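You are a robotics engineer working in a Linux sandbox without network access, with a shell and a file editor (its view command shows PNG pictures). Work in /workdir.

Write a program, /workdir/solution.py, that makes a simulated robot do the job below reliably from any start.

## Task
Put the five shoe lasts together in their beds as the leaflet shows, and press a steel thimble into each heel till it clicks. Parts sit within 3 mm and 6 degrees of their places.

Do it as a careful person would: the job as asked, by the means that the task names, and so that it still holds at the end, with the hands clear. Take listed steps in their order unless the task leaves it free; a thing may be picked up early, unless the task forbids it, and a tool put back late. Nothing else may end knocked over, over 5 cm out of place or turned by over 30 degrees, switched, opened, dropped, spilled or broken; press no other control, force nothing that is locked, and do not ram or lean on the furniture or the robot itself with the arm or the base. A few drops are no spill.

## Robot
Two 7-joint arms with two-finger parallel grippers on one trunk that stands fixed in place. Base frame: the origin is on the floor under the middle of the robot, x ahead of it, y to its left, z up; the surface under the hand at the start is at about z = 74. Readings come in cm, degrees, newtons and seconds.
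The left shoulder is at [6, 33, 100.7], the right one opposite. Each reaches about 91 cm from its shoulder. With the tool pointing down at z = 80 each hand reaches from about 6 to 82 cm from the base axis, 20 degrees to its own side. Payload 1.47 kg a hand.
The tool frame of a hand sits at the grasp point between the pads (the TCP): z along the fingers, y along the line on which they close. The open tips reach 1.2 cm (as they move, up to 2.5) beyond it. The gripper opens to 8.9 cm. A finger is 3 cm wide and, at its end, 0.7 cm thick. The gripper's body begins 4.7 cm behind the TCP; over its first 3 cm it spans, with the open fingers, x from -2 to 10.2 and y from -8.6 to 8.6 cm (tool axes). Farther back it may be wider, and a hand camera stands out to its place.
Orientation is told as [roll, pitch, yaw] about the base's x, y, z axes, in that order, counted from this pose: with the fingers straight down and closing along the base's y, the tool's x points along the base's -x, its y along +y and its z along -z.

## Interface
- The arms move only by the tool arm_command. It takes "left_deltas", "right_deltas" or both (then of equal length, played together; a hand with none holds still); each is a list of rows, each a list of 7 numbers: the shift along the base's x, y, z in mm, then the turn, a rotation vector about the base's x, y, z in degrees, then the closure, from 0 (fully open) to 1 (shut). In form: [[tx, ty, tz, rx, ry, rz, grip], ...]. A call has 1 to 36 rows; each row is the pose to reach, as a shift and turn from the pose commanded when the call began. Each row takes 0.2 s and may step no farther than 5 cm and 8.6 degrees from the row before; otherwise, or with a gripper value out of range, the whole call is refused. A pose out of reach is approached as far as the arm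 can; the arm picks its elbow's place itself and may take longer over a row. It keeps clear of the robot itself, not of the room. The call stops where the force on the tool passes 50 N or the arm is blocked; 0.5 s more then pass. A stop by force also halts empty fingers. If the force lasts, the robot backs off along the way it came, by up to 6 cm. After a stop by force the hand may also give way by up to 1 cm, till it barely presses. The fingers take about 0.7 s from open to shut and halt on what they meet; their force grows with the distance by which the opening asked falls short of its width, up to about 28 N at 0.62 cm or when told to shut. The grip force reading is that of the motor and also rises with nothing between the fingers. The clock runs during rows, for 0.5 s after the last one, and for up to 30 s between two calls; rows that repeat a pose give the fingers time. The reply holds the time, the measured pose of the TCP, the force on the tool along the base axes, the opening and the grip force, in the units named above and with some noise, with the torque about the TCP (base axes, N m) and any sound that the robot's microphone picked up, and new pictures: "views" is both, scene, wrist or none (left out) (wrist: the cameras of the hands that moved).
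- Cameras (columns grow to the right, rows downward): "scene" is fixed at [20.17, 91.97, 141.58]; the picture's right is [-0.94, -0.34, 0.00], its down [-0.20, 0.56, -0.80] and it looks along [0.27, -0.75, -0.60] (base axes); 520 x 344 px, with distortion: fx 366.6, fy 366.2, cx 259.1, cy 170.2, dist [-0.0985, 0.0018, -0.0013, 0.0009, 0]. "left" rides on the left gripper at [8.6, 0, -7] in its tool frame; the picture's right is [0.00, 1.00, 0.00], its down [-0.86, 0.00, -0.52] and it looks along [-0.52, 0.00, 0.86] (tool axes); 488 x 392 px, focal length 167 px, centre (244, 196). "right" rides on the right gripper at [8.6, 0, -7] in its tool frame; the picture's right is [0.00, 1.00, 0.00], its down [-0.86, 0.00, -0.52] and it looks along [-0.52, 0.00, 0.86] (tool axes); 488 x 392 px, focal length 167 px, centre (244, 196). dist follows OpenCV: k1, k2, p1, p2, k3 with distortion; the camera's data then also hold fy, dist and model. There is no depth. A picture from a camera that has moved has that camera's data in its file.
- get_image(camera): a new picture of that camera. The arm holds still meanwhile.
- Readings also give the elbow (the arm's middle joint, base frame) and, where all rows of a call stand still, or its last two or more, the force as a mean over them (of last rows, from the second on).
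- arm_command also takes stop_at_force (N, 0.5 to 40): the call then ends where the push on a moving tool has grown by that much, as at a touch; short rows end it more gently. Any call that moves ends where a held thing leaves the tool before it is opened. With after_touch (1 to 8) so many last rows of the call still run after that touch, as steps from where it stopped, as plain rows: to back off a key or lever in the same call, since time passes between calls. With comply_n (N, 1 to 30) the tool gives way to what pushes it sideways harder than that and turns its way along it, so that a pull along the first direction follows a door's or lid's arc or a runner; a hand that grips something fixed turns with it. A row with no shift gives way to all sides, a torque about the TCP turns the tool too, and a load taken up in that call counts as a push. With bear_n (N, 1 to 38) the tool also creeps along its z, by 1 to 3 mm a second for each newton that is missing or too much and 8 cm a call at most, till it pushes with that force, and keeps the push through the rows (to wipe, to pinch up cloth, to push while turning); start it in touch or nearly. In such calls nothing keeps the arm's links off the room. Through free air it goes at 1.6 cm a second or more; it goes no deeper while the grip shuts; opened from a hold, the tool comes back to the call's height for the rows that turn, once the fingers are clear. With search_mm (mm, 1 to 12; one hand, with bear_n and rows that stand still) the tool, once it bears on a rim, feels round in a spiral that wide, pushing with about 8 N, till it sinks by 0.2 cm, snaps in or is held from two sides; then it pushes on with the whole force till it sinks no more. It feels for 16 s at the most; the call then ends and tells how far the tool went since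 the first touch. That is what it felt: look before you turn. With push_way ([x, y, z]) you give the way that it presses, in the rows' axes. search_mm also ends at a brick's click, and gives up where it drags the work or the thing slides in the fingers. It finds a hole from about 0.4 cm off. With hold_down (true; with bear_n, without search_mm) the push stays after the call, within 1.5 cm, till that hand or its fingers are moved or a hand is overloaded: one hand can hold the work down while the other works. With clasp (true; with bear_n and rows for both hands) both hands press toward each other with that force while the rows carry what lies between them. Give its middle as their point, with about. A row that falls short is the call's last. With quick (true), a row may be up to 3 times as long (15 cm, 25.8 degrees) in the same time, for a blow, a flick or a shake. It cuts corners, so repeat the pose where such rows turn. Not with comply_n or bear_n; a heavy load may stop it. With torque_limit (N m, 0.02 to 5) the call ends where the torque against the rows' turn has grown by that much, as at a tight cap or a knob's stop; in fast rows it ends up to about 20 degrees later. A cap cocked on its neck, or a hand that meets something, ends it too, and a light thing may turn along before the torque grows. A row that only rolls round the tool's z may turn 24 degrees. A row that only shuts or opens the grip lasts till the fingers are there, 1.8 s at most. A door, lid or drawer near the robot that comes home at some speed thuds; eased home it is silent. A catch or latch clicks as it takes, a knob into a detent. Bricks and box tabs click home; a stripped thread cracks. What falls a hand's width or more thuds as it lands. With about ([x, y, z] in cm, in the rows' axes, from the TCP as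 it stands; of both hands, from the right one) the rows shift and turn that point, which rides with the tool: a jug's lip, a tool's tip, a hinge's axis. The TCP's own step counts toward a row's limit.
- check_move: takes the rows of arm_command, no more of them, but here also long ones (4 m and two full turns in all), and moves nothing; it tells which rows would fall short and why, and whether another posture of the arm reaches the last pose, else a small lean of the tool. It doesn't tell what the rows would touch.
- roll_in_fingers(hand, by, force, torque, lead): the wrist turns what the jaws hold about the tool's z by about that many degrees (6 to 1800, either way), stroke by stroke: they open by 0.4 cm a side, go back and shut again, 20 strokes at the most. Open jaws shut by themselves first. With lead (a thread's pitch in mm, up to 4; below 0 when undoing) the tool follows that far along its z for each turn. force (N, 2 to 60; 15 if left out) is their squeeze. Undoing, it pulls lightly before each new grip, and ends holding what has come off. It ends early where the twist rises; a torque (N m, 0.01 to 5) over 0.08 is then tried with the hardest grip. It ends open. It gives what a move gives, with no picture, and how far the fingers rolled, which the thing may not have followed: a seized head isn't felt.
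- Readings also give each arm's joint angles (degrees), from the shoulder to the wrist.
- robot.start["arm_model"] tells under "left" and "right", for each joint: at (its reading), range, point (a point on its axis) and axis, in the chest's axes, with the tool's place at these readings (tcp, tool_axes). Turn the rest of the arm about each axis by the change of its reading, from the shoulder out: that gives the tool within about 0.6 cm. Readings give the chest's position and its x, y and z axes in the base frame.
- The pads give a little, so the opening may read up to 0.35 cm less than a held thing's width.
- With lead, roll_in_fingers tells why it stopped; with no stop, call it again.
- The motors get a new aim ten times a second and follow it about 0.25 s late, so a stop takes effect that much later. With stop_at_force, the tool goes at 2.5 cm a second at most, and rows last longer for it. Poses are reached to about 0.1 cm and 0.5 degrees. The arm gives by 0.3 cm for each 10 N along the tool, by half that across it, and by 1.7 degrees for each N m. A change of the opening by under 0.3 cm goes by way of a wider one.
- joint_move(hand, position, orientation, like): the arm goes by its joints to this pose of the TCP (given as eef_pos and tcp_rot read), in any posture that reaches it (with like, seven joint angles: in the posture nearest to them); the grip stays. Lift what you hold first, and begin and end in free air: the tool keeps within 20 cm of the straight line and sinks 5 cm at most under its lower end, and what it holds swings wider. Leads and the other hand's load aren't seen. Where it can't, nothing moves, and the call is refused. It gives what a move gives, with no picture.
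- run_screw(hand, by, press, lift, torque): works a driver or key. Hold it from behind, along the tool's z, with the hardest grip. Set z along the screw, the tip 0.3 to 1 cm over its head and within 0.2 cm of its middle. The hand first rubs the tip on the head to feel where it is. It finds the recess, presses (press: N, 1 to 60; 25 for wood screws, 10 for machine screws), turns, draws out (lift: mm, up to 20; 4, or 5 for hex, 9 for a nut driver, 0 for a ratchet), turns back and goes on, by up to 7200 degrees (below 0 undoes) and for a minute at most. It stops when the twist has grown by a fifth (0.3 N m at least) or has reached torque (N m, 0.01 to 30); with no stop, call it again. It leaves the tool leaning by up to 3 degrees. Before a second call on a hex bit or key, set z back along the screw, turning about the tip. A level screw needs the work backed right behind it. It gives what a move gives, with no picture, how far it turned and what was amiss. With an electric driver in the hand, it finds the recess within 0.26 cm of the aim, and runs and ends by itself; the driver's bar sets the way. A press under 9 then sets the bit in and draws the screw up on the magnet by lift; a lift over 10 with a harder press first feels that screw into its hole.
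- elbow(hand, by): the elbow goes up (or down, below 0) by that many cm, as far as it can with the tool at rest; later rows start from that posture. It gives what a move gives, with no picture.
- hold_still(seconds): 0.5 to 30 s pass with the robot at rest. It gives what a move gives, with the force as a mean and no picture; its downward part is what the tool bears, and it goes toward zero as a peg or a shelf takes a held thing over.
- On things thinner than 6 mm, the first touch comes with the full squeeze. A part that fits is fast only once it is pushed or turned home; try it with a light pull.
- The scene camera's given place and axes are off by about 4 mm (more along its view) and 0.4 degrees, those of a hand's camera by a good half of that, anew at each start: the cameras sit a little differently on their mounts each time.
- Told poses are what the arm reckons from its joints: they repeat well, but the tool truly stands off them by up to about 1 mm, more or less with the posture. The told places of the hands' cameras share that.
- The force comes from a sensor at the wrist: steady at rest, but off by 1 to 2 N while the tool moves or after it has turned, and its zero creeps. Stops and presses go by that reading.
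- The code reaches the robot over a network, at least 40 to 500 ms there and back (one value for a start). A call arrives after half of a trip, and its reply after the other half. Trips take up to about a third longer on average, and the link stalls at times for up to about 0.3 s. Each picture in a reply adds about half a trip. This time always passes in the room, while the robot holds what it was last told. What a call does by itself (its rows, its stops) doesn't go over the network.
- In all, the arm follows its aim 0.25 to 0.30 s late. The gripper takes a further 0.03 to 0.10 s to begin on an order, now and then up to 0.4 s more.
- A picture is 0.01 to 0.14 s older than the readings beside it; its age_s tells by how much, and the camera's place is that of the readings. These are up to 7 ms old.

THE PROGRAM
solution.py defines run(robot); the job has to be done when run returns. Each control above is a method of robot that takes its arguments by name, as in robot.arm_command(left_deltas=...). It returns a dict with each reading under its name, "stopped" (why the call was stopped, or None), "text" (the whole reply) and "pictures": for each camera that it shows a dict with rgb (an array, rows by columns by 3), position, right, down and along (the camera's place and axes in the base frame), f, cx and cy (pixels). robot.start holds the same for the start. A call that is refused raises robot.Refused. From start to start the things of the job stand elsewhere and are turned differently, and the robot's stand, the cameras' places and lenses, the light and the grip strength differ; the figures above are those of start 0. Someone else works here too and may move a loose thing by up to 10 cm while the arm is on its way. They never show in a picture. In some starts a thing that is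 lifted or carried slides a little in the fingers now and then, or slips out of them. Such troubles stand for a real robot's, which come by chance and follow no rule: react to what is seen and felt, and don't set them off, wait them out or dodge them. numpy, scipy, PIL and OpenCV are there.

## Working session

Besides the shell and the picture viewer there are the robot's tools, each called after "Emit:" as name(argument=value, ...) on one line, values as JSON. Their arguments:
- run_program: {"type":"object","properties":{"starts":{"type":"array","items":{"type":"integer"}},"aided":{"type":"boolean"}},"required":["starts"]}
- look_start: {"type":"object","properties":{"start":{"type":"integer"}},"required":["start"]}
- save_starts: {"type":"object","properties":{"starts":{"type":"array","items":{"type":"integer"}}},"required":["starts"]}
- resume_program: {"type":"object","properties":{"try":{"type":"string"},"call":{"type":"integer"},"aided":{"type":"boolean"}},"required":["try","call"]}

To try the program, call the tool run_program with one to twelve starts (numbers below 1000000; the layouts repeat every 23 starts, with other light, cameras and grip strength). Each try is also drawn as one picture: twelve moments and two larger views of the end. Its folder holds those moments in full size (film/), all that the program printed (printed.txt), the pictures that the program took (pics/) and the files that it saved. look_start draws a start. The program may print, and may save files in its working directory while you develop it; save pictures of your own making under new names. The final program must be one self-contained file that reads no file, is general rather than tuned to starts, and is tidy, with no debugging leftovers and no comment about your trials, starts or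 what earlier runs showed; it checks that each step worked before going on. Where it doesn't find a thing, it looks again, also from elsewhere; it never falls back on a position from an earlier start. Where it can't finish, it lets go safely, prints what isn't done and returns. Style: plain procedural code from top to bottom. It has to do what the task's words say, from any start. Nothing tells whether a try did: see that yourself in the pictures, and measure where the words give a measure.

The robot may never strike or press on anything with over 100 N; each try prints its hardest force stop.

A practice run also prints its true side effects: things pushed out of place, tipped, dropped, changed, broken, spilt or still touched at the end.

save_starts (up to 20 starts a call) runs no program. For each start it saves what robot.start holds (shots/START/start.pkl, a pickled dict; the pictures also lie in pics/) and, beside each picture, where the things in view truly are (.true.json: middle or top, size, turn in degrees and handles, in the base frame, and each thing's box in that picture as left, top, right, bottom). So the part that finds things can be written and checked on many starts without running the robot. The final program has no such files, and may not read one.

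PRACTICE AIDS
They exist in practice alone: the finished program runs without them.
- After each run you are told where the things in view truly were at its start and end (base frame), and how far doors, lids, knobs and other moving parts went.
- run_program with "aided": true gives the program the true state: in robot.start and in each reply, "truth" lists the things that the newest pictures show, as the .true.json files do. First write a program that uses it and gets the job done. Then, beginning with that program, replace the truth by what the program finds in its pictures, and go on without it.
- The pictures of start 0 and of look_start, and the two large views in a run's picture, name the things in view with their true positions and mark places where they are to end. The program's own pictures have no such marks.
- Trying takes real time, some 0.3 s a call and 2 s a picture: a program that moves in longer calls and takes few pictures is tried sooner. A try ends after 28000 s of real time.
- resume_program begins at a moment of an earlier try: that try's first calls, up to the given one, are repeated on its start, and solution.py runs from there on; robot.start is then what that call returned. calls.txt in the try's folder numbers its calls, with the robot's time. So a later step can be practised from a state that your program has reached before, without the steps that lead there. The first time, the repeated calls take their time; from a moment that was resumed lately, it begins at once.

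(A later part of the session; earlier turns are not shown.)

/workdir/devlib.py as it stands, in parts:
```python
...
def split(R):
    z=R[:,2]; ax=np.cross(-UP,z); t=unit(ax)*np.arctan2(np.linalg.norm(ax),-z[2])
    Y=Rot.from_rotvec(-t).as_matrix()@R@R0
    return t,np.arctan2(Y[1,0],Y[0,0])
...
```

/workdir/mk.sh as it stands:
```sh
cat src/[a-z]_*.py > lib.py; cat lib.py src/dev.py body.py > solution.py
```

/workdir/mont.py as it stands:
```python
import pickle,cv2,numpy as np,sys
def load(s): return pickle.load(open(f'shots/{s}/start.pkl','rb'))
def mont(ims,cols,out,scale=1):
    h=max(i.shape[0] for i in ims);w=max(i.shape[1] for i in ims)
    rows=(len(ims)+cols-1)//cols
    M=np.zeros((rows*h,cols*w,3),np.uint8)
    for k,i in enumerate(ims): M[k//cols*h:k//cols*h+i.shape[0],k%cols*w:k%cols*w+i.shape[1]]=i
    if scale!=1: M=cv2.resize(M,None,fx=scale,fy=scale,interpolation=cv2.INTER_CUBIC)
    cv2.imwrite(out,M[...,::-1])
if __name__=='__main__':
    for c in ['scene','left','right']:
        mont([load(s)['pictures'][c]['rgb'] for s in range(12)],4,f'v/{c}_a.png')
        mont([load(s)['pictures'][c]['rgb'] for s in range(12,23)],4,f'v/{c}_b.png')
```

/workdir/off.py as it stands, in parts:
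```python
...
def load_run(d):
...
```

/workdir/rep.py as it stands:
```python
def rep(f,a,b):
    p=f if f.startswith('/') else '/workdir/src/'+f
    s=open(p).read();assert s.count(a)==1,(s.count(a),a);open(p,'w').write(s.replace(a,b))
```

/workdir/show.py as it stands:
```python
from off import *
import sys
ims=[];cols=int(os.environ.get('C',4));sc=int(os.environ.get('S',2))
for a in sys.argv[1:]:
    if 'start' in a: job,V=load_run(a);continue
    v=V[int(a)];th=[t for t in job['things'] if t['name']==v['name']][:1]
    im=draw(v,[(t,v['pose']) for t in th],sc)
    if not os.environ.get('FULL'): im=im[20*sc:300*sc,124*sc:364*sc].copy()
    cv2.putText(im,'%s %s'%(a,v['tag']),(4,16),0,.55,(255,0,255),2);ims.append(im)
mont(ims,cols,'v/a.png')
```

Emit:
run_program(starts=[10,13], aided=true)

```text
start 10: the program ran to its end; ended at 212 s after 113 calls; force stops 1, the hardest at 50 N; side effects: none; picture: runs/010_start10/film.png
truly, at the start (base frame, cm): yellow last forepart middle [73.3, 38.5, 76.7], turned -91.0 degrees; yellow last heel middle [53.4, -23.9, 76.8], turned -100.0 degrees; green last forepart middle [49.6, 29.2, 76.7], turned -116.0 degrees; green last heel middle [71.9, -14.2, 76.8], turned -87.0 degrees; orange last forepart middle [60.8, 52.9, 76.7], turned -83.0 degrees; orange last heel middle [75.0, -28.7, 76.8], turned -119.0 degrees; blue last forepart middle [61.5, 29.3, 76.7], turned 166.0 degrees; blue last heel middle [40.2, -25.9, 76.8], turned -4.0 degrees; red last forepart middle [43.9, 38.6, 76.7], turned -86.0 degrees; red last heel middle [57.4, -35.5, 76.8], turned 102.0 degrees; steel thimble middle [73.3, 18.6, 75.4], turned 13.0 degrees; steel thimble middle [36.9, 6.8, 75.4], turned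 165.0 degrees; steel thimble middle [36.2, 25.4, 75.4], turned 173.0 degrees; steel thimble middle [38.2, -18.4, 75.4], turned -172.0 degrees; steel thimble middle [45.4, -28.0, 75.4], turned 110.0 degrees; thimble block middle [42.5, 3.0, 74.8], turned -90.0 degrees
truly, at the end (base frame, cm): yellow last forepart middle [73.3, 38.5, 76.7], turned -91.0 degrees; yellow last heel middle [53.4, -23.9, 76.8], turned -100.0 degrees; green last forepart middle [49.6, 29.2, 76.7], turned -116.0 degrees; green last heel middle [72.4, -14.8, 76.8], turned -81.0 degrees; orange last forepart middle [60.8, 52.9, 76.7], turned -83.0 degrees; orange last heel middle [75.1, -28.3, 76.8], turned -120.0 degrees; blue last forepart middle [61.5, 29.3, 76.7], turned 166.0 degrees; blue last heel middle [42.0, -32.7, 76.8], turned 2.0 degrees; red last forepart middle [43.9, 38.6, 76.7], turned -86.0 degrees; red last heel middle [57.4, -35.5, 76.8], turned 102.0 degrees; steel thimble middle [71.9, -15.0, 78.5], turned 54.0 degrees; steel thimble middle [75.6, -28.6, 81.0], turned -44.0 degrees; steel thimble middle [36.2, 25.4, 75.4], turned 173.0 degrees; steel thimble middle [38.2, -18.4, 75.4], turned -172.0 degrees; steel thimble middle [45.4, -28.0, 75.4], turned 110.0 degrees; leaflet middle [87.9, 7.3, 87.3], turned -95.0 degrees
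 tool's z of", 'the right tool went since the first touch', 'chest position', 'chest axes', 'stops so far', 'truth', 'pictures']
SEARCH x [ 0.31 -0.   -0.04] [0.2, -1.9, 2.9]
   [101] shot 37 T thimble est-true [-0.07 -0.07 -0.05] yaw 150.9/46 tilt 0.2/2 [74.8, -28.5, 81.0]
   [104] shot 38 released thimble est-true [-0.07 -0.07 -0.05] yaw 150.9/46 tilt 0.2/0 [74.8, -28.5, 81.0]
15 [0.38 0.1  2.86] [-0.3, -0.7, 14.7] 201.3 'clock: 201.3\nleft_eef_pos: [34.95, 32.91, 114.67]\nleft_tcp_rot: [0.1, 0.1, -179.9]\nleft_contact_force: [0.1, 0.8, -0.8]\nleft_mean force: [0.01, 0.85, -0.98]\nleft_ft_torque: [-0.13, 0.01, 0.0]\nleft_finger_gap: 0.0\nleft_finger_force: 20.0\nleft_joint angles: [0.2, -33.7, 0.0, 117.6, 0.1, 96.1, 0.2]\nlef' ['stopped', 'text', 'clock', 'stops so far', 'truth', 'pictures']
28 [0.6  0.1  2.83] [-2.0, -0.7, 26.5] 204.9 'clock: 204.9\nleft_eef_pos: [34.92, 32.92, 114.68]\nleft_tcp_rot: [0.1, 0.1, -179.9]\nleft_contact_force: [-0.1, 0.9, -1.1]\nleft_mean force: [-0.01, 0.69, -0.81]\nleft_ft_torque: [-0.14, -0.02, 0.0]\nleft_finger_gap: 0.0\nleft_finger_force: 20.4\nleft_joint angles: [0.2, -33.7, 0.0, 117.6, 0.1, 96.1, 0.2]\n' ['stopped', 'text', 'clock', 'stops so far', 'truth', 'pictures']
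38 [0.85 0.12 2.81] [-3.7, -1.0, 37.0] 208.4 'clock: 208.4\nleft_eef_pos: [34.89, 32.94, 114.69]\nleft_tcp_rot: [0.1, 0.1, -179.9]\nleft_contact_force: [-0.1, 0.9, -0.9]\nleft_mean force: [-0.01, 0.87, -0.81]\nleft_ft_torque: [-0.14, -0.02, 0.0]\nleft_finger_gap: 0.0\nleft_finger_force: 20.3\nleft_joint angles: [0.2, -33.7, 0.0, 117.6, 0.1, 96.1, 0.2]\n' ['stopped', 'text', 'clock', 'stops so far', 'truth', 'pictures']
   [110] shot 39 pressed thimble est-true [-1.08 -0.06 -2.5 ] yaw 150.5/46 tilt 0.0/3 [75.5, -28.5, 80.9]
  [111] stop: stopped in row 7 (right hand): the force on the tool passed its limit at 50 N (the reading
plain [0.99 0.17 2.94] [-0.8, -1.2, 4.1] 210.4 'clock: 210.4\nleft_eef_pos: [34.97, 32.94, 114.69]\nleft_tcp_rot: [0.1, 0.1, -179.9]\nleft_contact_force: [0.1, 0.8, -0.9]\nleft_ft_torque: [-0.12, 0.01, 0.0]\nleft_finger_gap: 0.0\nleft_finger_force: 20.2\nleft_joint angles: [0.2, -33.7, 0.0, 117.5, 0.1, 96.1, 0.2]\nleft_elbow: [-5.9, 32.99, 128.0]\nright_e' ['stopped', 'text', 'clock', 'stops so far', 'stopped in row 7 (right hand)', 'truth', 'pictures']
   [113] shot 40 pressed thimble est-true [-1.18  0.04 -2.6 ] yaw 150.5/46 tilt 0.0/1 [75.6, -28.6, 81.0]
{'joint_move': (19, 43), 'arm_command': (55, 154), 'get_image': (39, 32)}

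start 13: the program ran to its end; ended at 187 s after 106 calls; force stops 2, the hardest at 53 N; side effects: none; picture: runs/010_start13/film.png
truly, at the start (base frame, cm): yellow last forepart middle [62.2, 31.1, 76.7], turned 85.0 degrees; yellow last heel middle [47.6, -33.4, 76.8], turned -165.0 degrees; green last forepart middle [41.3, 17.7, 76.7], turned 121.0 degrees; green last heel middle [80.3, -38.0, 76.8], turned -74.0 degrees; orange last forepart middle [51.1, 31.8, 76.7], turned 171.0 degrees; orange last heel middle [69.6, -26.4, 76.8], turned -113.0 degrees; blue last forepart middle [77.1, 25.9, 76.7], turned 35.0 degrees; blue last heel middle [42.3, -21.0, 76.8], turned 63.0 degrees; red last forepart middle [38.3, 31.4, 76.7], turned 48.0 degrees; red last heel middle [59.2, -29.1, 76.8], turned -76.0 degrees; steel thimble middle [60.4, 21.9, 75.4], turned -79.0 degrees; steel thimble middle [70.1, -5.3, 75.4], turned -137.0 degrees; steel thimble middle [69.2, 10.8, 75.4], turned -147.0 degrees; steel thimble middle [41.5, -27.2, 75.4], turned -173.0 degrees; steel thimble middle [38.0, 8.9, 75.4], turned -12.0 degrees; thimble block middle [42.5, -2.0, 74.8], turned -90.0 degrees
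truly, at the end (base frame, cm): yellow last forepart middle [62.2, 31.1, 76.7], turned 85.0 degrees; green last forepart middle [41.3, 17.7, 76.7], turned 121.0 degrees; green last heel middle [81.7, -38.7, 76.8], turned -66.0 degrees; orange last forepart middle [51.1, 31.8, 76.7], turned 171.0 degrees; orange last heel middle [69.6, -26.4, 76.8], turned -113.0 degrees; blue last forepart middle [77.1, 25.9, 76.7], turned 35.0 degrees; blue last heel middle [42.3, -21.0, 76.8], turned 63.0 degrees; red last forepart middle [38.3, 31.4, 76.7], turned 48.0 degrees; red last heel middle [59.2, -29.1, 76.8], turned -76.0 degrees; steel thimble middle [81.3, -39.0, 78.5], turned -142.0 degrees; steel thimble middle [70.1, -5.3, 75.4], turned -137.0 degrees; steel thimble middle [69.2, 10.8, 75.4], turned -147.0 degrees; steel thimble middle [48.4, -33.2, 78.5], turned -89.0 degrees; leaflet middle [91.9, -3.3, 87.3], turned -89.0 degrees
first touch', 'chest position', 'chest axes', 'stops so far', 'stopped in row 2 (right hand)', 'truth', 'pictures']
SEARCH y [ 0.41 -0.58 -1.48] [0.0, 0.2, 0.8]
   [94] shot 36 T thimble est-true [0.15 0.   0.04] yaw -59.7/-52 tilt 0.1/6 [80.1, -38.9, 79.5]
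   [97] shot 37 released thimble est-true [0.15 0.   0.94] yaw -59.7/-51 tilt 0.1/0 [80.1, -38.9, 78.6]
15 [ 0.11 -0.14  0.41] [-3.5, 0.6, 14.8] 175.6 'clock: 175.6\nleft_eef_pos: [34.83, 32.98, 114.67]\nleft_tcp_rot: [0.2, 0.0, -179.8]\nleft_contact_force: [2.0, -1.7, 0.7]\nleft_mean force: [2.05, -1.58, 0.7]\nleft_ft_torque: [0.23, 0.38, 0.02]\nleft_finger_gap: 8.88\nleft_finger_force: 0.0\nleft_joint angles: [0.0, -33.7, 0.0, 117.6, 0.1, 96.2, 0.2]\nleft' ['stopped', 'text', 'clock', 'heard', 'stops so far', 'truth', 'pictures']
28 [ 0.29 -0.14  0.37] [-7.6, 0.4, 27.3] 179.2 'clock: 179.2\nleft_eef_pos: [34.81, 32.99, 114.66]\nleft_tcp_rot: [0.2, 0.0, -179.8]\nleft_contact_force: [2.1, -1.6, 0.6]\nleft_mean force: [1.98, -1.52, 0.64]\nleft_ft_torque: [0.21, 0.39, 0.01]\nleft_finger_gap: 8.88\nleft_finger_force: 0.0\nleft_joint angles: [0.0, -33.7, 0.0, 117.6, 0.1, 96.2, 0.2]\nlef' ['stopped', 'text', 'clock', 'stops so far', 'truth', 'pictures']
38 [ 0.55 -0.14  0.36] [-9.4, 0.8, 36.9] 182.9 'clock: 182.9\nleft_eef_pos: [34.78, 33.0, 114.67]\nleft_tcp_rot: [0.2, 0.0, -179.8]\nleft_contact_force: [2.0, -1.2, 0.4]\nleft_mean force: [2.04, -1.39, 0.53]\nleft_ft_torque: [0.16, 0.38, 0.02]\nleft_finger_gap: 8.88\nleft_finger_force: 0.0\nleft_joint angles: [0.0, -33.7, 0.0, 117.6, 0.1, 96.2, 0.2]\nleft' ['stopped', 'text', 'clock', 'stops so far', 'truth', 'pictures']
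   [103] shot 38 pressed thimble est-true [-0.96  0.69 -0.08] yaw -59.8/-51 tilt 0.0/0 [80.8, -39.0, 78.5]
  [104] stop: stopped in row 12 (right hand): the force on the tool passed its limit at 51 N (the readin
plain [ 1.07 -0.17  0.46] [-1.7, 0.7, 6.5] 186.0 'clock: 186.0\nleft_eef_pos: [34.85, 32.98, 114.68]\nleft_tcp_rot: [0.1, 0.0, -179.8]\nleft_contact_force: [1.9, -1.3, 0.9]\nleft_ft_torque: [0.17, 0.37, 0.02]\nleft_finger_gap: 8.88\nleft_finger_force: 0.0\nleft_joint angles: [0.0, -33.8, 0.0, 117.6, 0.1, 96.2, 0.2]\nleft_elbow: [-5.91, 33.0, 128.0]\nright_e' ['stopped', 'text', 'clock', 'stops so far', 'stopped in row 12 (right hand)', 'truth', 'pictures']
   [106] shot 39 pressed thimble est-true [-1.46  0.69 -0.08] yaw -59.8/-52 tilt 0.0/0 [81.3, -39.0, 78.5]
{'joint_move': (16, 33), 'arm_command': (52, 123), 'get_image': (38, 32)}
```

```bash
cd /workdir && for s in 10 13; do echo == $s; grep -v '^left_\|^chest\|^right_j\|^right_el' runs/010_start$s/printed.txt | sed "s/'clock: .*\['stopped/['stopped/" | cut -c1-330; done
```

```text
== 10
True
plan thimble {'cost': 3.18, 'hand': 'right', 'opening': 4.8, 'width': 1.6, 'square': 'True', 'direct': 'True'} [ 0.  0. -1.] [ 0.97 -0.26  0.  ]
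check thimble 0.72 [-0.01  0.    0.  ]
   [58] shot 24 hover thimble est-true [-0.02 -0.06  0.  ] yaw 0.0/-160 tilt 0.0/0 [45.4, -28.0, 75.4]
  [59] stop: stopped in row 2 (right hand): the force on the tool changed by as much as was asked; the 
plan thimble {'cost': 15.37, 'hand': 'left', 'opening': 4.8, 'width': 1.6, 'square': 'True', 'direct': 'True'} [ 0.13 -0.48 -0.87] [ 0.22 -0.84  0.5 ]
check thimble 0.63 [-0.09 -0.03  0.  ]
   [64] shot 25 hover thimble est-true [-0.   -0.09  0.  ] yaw 0.0/103 tilt 0.0/0 [73.3, 18.6, 75.4]
gap 1.6 27.5 [0.1, 0.2, 0.0]
   [68] shot 26 T thimble est-true [ 0.12 -0.05  0.1 ] yaw -0.1/103 tilt 0.0/2 [73.3, 18.6, 78.4]
check green heel 0.62 [ 0.02  0.11 -0.  ]
   [70] shot 27 T thimble est-true [ 0.01 -0.03  0.08] yaw 32.2/135 tilt 0.3/2 [71.4, -14.4, 83.9]
moved [0.01 0.05 0.03] [-0.4, -0.1, -0.6]
   [72] shot 28 T thimble est-true [ 0.08 -0.02  0.13] yaw 32.8/136 tilt 0.3/1 [71.2, -14.4, 81.1]
26.98282742500305 clock: 133.9
right_eef_pos: [34.98, -32.91, 114.57]
right_tcp_rot: [0.1, 0.0, -179.9]
right_contact_force: [0.2, -0.2, -0.4]
right_mean force: [0.04, -0.19, -0.22]
right_ft_torque: [0.04, 0.03, -0.01]
right_finger_gap: 4.8
right_finger_force: 0.1
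left joints allow a turn about the tool's z of: [190.0, -210.0]
the left tool went since the first touch: [-0.02, -0.09, 0.0]
SEARCH y [-0.18 -0.32 -1.42] [-0.9, -0.7, 3.4]
   [74] shot 29 T thimble est-true [ 0.06 -0.01  0.08] yaw 33.3/136 tilt 0.4/3 [71.2, -14.6, 79.5]
   [77] shot 30 released thimble est-true [-0.04 -0.11  0.98] yaw 33.3/145 tilt 0.4/0 [71.3, -14.5, 78.6]
15 [-0.43  0.12  1.58] [0.0, 0.3, -0.5] 140.6 ['stopped', 'text', 'clock', 'truth', 'pictures']
28 [-0.35 -0.03  1.35] [-0.2, 0.3, -0.6] 141.4 ['stopped', 'text', 'clock', 'truth', 'pictures']
38 [-0.35 -0.01  0.85] [0.2, 0.4, -0.2] 142.2 ['stopped', 'text', 'clock', 'truth', 'pictures']
   [83] shot 31 pressed thimble est-true [ 0.14  0.31 -0.2 ] yaw 32.4/145 tilt 0.0/1 [71.3, -14.6, 78.6]
  [84] stop: stopped in row 35 (left hand): the arm was blocked; the commanded pose is now the measured
plain [ 0.18 -0.32  0.74] [-0.6, 0.6, 2.4] 150.4 ['stopped', 'text', 'clock', 'heard', 'stops so far', 'stopped in row 35 (left hand)', 'truth', 'pictures']
   [86] shot 32 pressed thimble est-true [-0.46  0.71 -0.1 ] yaw 32.4/144 tilt 0.0/0 [71.9, -15.0, 78.5]
plan thimble {'cost': 3.38, 'hand': 'right', 'opening': 4.8, 'width': 1.6, 'square': 'True', 'direct': 'True'} [ 0.  0. -1.] [-1.  0.  0.]
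check thimble 0.57 [ 0.03 -0.06  0.  ]
   [90] shot 33 hover thimble est-true [ 0.03 -0.1   0.  ] yaw 0.0/-105 tilt 0.0/0 [36.9, 6.8, 75.4]
gap 1.53 28.1 [-0.2, -0.2, -0.1]
   [94] shot 34 T thimble est-true [ 0.03 -0.11  0.01] yaw 0.0/-105 tilt 0.0/2 [36.9, 6.8, 78.4]
check orange heel 0.56 [0.02 0.01 0.  ]
   [97] shot 35 T thimble est-true [-0.03 -0.07 -0.04] yaw 150.4/45 tilt 0.2/2 [74.4, -28.5, 84.0]
moved [-0.04  0.06 -0.01] [0.3, -1.2, -0.1]
   [99] shot 36 T thimble est-true [-0.11 -0.03 -0.11] yaw 150.4/45 tilt 0.3/2 [74.7, -28.6, 81.3]
21.97182059288025 clock: 192.4
right_eef_pos: [74.76, -28.44, 83.51]
right_tcp_rot: [-0.2, 0.3, 150.9]
right_contact_force: [0.2, -1.9, 2.9]
right_mean force: [0.22, -1.27, 3.71]
right_ft_torque: [0.19, 0.06, 0.0]
right_finger_gap: 1.53
right_finger_force: 28.0
right joints allow a turn about the tool's z of: [150.0, -220.0]
the right tool went since the first touch: [0.06, 0.1, 0.0]
stops so far: 1 ['stopped', 'text', 'clock', 'left_eef_pos', 'left_tcp_rot', 'left_contact_force', 'left_mean force', 'left_ft_torque', 'left_finger_gap', 'left_finger_force', 'left_joint angles', 'left_elbow', 'right_eef_pos', 'right_tcp_rot', 'right_contact_force', 'right_mean force', 'right_ft_torque', 'right_finger_gap', 'ri
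SEARCH x [ 0.31 -0.   -0.04] [0.2, -1.9, 2.9]
   [101] shot 37 T thimble est-true [-0.07 -0.07 -0.05] yaw 150.9/46 tilt 0.2/2 [74.8, -28.5, 81.0]
   [104] shot 38 released thimble est-true [-0.07 -0.07 -0.05] yaw 150.9/46 tilt 0.2/0 [74.8, -28.5, 81.0]
15 [0.38 0.1  2.86] [-0.3, -0.7, 14.7] 201.3 ['stopped', 'text', 'clock', 'stops so far', 'truth', 'pictures']
28 [0.6  0.1  2.83] [-2.0, -0.7, 26.5] 204.9 ['stopped', 'text', 'clock', 'stops so far', 'truth', 'pictures']
38 [0.85 0.12 2.81] [-3.7, -1.0, 37.0] 208.4 ['stopped', 'text', 'clock', 'stops so far', 'truth', 'pictures']
   [110] shot 39 pressed thimble est-true [-1.08 -0.06 -2.5 ] yaw 150.5/46 tilt 0.0/3 [75.5, -28.5, 80.9]
  [111] stop: stopped in row 7 (right hand): the force on the tool passed its limit at 50 N (the reading
plain [0.99 0.17 2.94] [-0.8, -1.2, 4.1] 210.4 ['stopped', 'text', 'clock', 'stops so far', 'stopped in row 7 (right hand)', 'truth', 'pictures']
   [113] shot 40 pressed thimble est-true [-1.18  0.04 -2.6 ] yaw 150.5/46 tilt 0.0/1 [75.6, -28.6, 81.0]
{'joint_move': (19, 43), 'arm_command': (55, 154), 'get_image': (39, 32)}
== 13
True
plan thimble {'cost': 3.71, 'hand': 'right', 'opening': 4.8, 'width': 1.6, 'square': 'True', 'direct': 'True'} [ 0.  0. -1.] [1. 0. 0.]
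check thimble 0.68 [-0.06 -0.01  0.  ]
   [58] shot 24 hover thimble est-true [-0.05  0.02  0.  ] yaw 0.0/78 tilt 0.0/0 [38.0, 8.9, 75.4]
gap 1.56 27.7 [0.2, 0.0, 0.0]
   [62] shot 25 T thimble est-true [-0.02 -0.13 -0.02] yaw 0.0/77 tilt 0.0/3 [38.1, 9.0, 78.4]
check yellow heel 0.85 [ 0.07 -0.02  0.  ]
   [64] shot 26 T thimble est-true [-0.04 -0.16 -0.02] yaw -75.0/2 tilt 0.1/3 [47.4, -33.0, 84.0]
moved [ 0.05  0.11 -0.02] [-0.1, -0.4, -0.3]
   [66] shot 27 T thimble est-true [-0.05 -0.17 -0.04] yaw -74.5/3 tilt 0.3/3 [47.6, -33.1, 81.2]
  [67] stop: stopped in row 2 (right hand): it sank and bears again, or is held from two sides; the com
6.906604766845703 clock: 115.3
right_eef_pos: [47.65, -33.11, 82.15]
right_tcp_rot: [0.3, 0.0, 105.8]
right_contact_force: [-0.3, -0.3, 0.8]
right_mean force: [-0.52, -0.15, 1.76]
right_ft_torque: [0.06, -0.01, 0.0]
right_finger_gap: 1.56
right_finger_force: 27.7
right joints allow a turn about the tool's z of: [100.0, -250.0]
the right tool went since the first touch: [0.01, -0.01, -1.35]
stopped in row 2 (right hand): it sank and bears again, or is held from two sides; the commanded pose is now the measured one ['stopped', 'text', 'clock', 'left_eef_pos', 'left_tcp_rot', 'left_contact_force', 'left_mean force', 'left_ft_torque', 'left_finger_gap', 'left_finger_force', 'left_joint angles', 'left_elbow', 'right_ee
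SEARCH x [ 0.07 -0.17 -1.36] [-0.3, -0.3, 0.8]
   [68] shot 28 T thimble est-true [-0.09 -0.1   0.02] yaw -74.5/3 tilt 0.3/4 [47.6, -33.2, 79.6]
   [71] shot 29 released thimble est-true [ 0.01 -0.1   1.02] yaw -74.5/1 tilt 0.3/0 [47.5, -33.2, 78.6]
15 [0.19 0.03 0.43] [-3.4, -0.6, 15.5] 124.3 ['stopped', 'text', 'clock', 'heard', 'truth', 'pictures']
28 [0.4  0.07 0.41] [-6.9, -0.3, 28.3] 128.0 ['stopped', 'text', 'clock', 'truth', 'pictures']
38 [0.51 0.07 0.42] [-9.9, 0.3, 37.9] 131.7 ['stopped', 'text', 'clock', 'truth', 'pictures']
   [77] shot 30 pressed thimble est-true [-0.57 -0.03 -0.12] yaw -74.7/1 tilt 0.0/0 [48.0, -33.1, 78.5]
  [78] stop: stopped in row 8 (right hand): the force on the tool passed its limit at 53 N (the reading
plain [0.83 0.   0.44] [-0.6, -0.1, 2.0] 134.0 ['stopped', 'text', 'clock', 'stops so far', 'stopped in row 8 (right hand)', 'truth', 'pictures']
   [80] shot 31 pressed thimble est-true [-0.97  0.07 -0.12] yaw -74.7/1 tilt 0.0/0 [48.4, -33.2, 78.5]
plan thimble {'cost': 8.21, 'hand': 'right', 'opening': 4.8, 'width': 1.6, 'square': 'True', 'direct': 'True'} [ 0.09  0.33 -0.94] [0.24 0.91 0.34]
check thimble 0.6 [-0.1   0.03  0.  ]
   [83] shot 32 hover thimble est-true [-0.06 -0.05  0.  ] yaw 0.0/11 tilt 0.0/0 [60.4, 21.9, 75.4]
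gap 1.61 27.0 [-0.1, 0.2, 0.1]
   [87] shot 33 T thimble est-true [-0.06 -0.07  0.03] yaw 0.0/11 tilt 0.0/1 [60.4, 21.9, 78.4]
check green heel 0.57 [ 0.06  0.05 -0.  ]
   [90] shot 34 T thimble est-true [-0.05 -0.08  0.04] yaw -59.8/-49 tilt 0.1/1 [79.8, -38.2, 83.9]
moved [-0.09  0.04 -0.04] [-0.3, 0.3, 0.3]
   [92] shot 35 T thimble est-true [-0.08 -0.02 -0.02] yaw -59.7/-49 tilt 0.1/1 [79.9, -38.5, 81.2]
  [93] stop: stopped in row 2 (right hand): it sank and bears again, or is held from two sides; the com
16.22590970993042 clock: 166.4
right_eef_pos: [79.64, -39.07, 82.5]
right_tcp_rot: [0.2, 20.1, -164.8]
right_contact_force: [0.0, 0.2, 0.8]
right_mean force: [-0.49, 0.48, 3.61]
right_ft_torque: [0.0, -0.03, -0.01]
right_finger_gap: 1.56
right_finger_force: 27.7
right joints allow a turn about the tool's z of: [220.0, -170.0]
the right tool went since the first touch: [0.28, -0.32, -1.51]
stops so far: 1, the hardest at 53 N
stopped in row 2 (right hand): it sank and bears again, or is held from two sides; the commanded pose is now the measured one ['stopped', 'text', 'clock', 'left_eef_pos', 'left_tcp_rot', 'left_contact_force', 'left_mean force', 'left_ft_torque', 'left_finger_gap', 'left_finger_force', 'left_joint angles', 'left_elbow', 'right_ee
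SEARCH y [ 0.41 -0.58 -1.48] [0.0, 0.2, 0.8]
   [94] shot 36 T thimble est-true [0.15 0.   0.04] yaw -59.7/-52 tilt 0.1/6 [80.1, -38.9, 79.5]
   [97] shot 37 released thimble est-true [0.15 0.   0.94] yaw -59.7/-51 tilt 0.1/0 [80.1, -38.9, 78.6]
15 [ 0.11 -0.14  0.41] [-3.5, 0.6, 14.8] 175.6 ['stopped', 'text', 'clock', 'heard', 'stops so far', 'truth', 'pictures']
28 [ 0.29 -0.14  0.37] [-7.6, 0.4, 27.3] 179.2 ['stopped', 'text', 'clock', 'stops so far', 'truth', 'pictures']
38 [ 0.55 -0.14  0.36] [-9.4, 0.8, 36.9] 182.9 ['stopped', 'text', 'clock', 'stops so far', 'truth', 'pictures']
   [103] shot 38 pressed thimble est-true [-0.96  0.69 -0.08] yaw -59.8/-51 tilt 0.0/0 [80.8, -39.0, 78.5]
  [104] stop: stopped in row 12 (right hand): the force on the tool passed its limit at 51 N (the readin
plain [ 1.07 -0.17  0.46] [-1.7, 0.7, 6.5] 186.0 ['stopped', 'text', 'clock', 'stops so far', 'stopped in row 12 (right hand)', 'truth', 'pictures']
   [106] shot 39 pressed thimble est-true [-1.46  0.69 -0.08] yaw -59.8/-52 tilt 0.0/0 [81.3, -39.0, 78.5]
{'joint_move': (16, 33), 'arm_command': (52, 123), 'get_image': (38, 32)}
```

```bash
cd /workdir && python -c "
from rep import rep
rep('dev.py',\"if 'sound' in key and r[key]\",\"if 'heard' in key and r[key]\")
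" ; grep -i -m5 'heard\|click' runs/010_start13/calls.txt | cut -c1-300; sed -n 72,76p runs/010_start13/calls.txt | cut -c1-200; cat > t7.py <<'EOF'
from off import *
for d in ['009_start%d'%s for s in (10,13,17,7)]:
    job,V=load_run(d)
    print(d,job['mount_error'],job['arm_offset'])
    print(' '.join('%d:%s:%s'%(v['n'],v['tag'],''.join(w[0] for w in v['name'].split())) for v in V if v['name'] and v['tag'] in('B','hover','moved')))
EOF
python t7.py
```

```text
72 119.4 s arm_command
73 120.6 s arm_command
74 124.3 s arm_command
75 128.0 s arm_command
76 131.7 s arm_command
009_start10 {'left': array([-0.11, -0.06, -0.24,  0.06, -0.03, -0.22]), 'right': array([-0.14,  0.15, -0.34, -0.01,  0.1 , -0.05])} {'left': array([-0.02,  0.09, -0.  ]), 'right': array([ 0.02, -0.09, -0.01])}
29:B:yf 37:B:gf 45:B:bf 53:B:rf 61:B:yh 67:B:oh 75:B:bh 83:B:rh 86:hover:t 97:hover:t 104:hover:t 115:hover:t 126:hover:t
009_start13 {'left': array([-0.05, -0.04, -0.23,  0.16,  0.05, -0.09]), 'right': array([-0.1 , -0.17, -0.08, -0.01,  0.11,  0.03])} {'left': array([ 0.05,  0.08, -0.01]), 'right': array([-0.05, -0.08, -0.04])}
29:B:yf 37:B:gf 45:B:of 51:B:bf 57:B:rf 65:B:yh 73:B:gh 81:B:oh 89:B:bh 97:B:rh 100:hover:t 113:hover:t 126:hover:t 139:hover:t 150:hover:t
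009_start17 {'left': array([ 0.12, -0.09, -0.05, -0.15,  0.07, -0.12]), 'right': array([-0.1 , -0.07,  0.24, -0.17, -0.09,  0.02])} {'left': array([ 0.04, -0.03, -0.04]), 'right': array([-0.04,  0.03,  0.01])}
29:B:yf 37:B:gf 45:B:of 53:B:bf 61:B:rf 69:B:yh 77:B:gh 83:B:oh 91:B:bh 99:B:rh 102:hover:t 113:hover:t 122:hover:t 135:hover:t 146:hover:t
009_start7 {'left': array([-0.24,  0.21,  0.05, -0.08, -0.04,  0.2 ]), 'right': array([ 0.08,  0.12, -0.  ,  0.02,  0.13, -0.01])} {'left': array([ 0.06, -0.02, -0.01]), 'right': array([-0.06,  0.02, -0.02])}
28:B:yf 36:B:gf 44:B:of 52:B:bf 60:B:rf 67:B:yh 75:B:gh 83:B:oh 91:B:bh 99:B:rh 102:hover:t 113:hover:t 124:hover:t 131:hover:t 140:hover:t
```

```bash
cd /workdir && C=4 S=2 python show.py 009_start13 60 61 64 65 66 74 82 90 29 30 38 46
```

```text
(no output)
```

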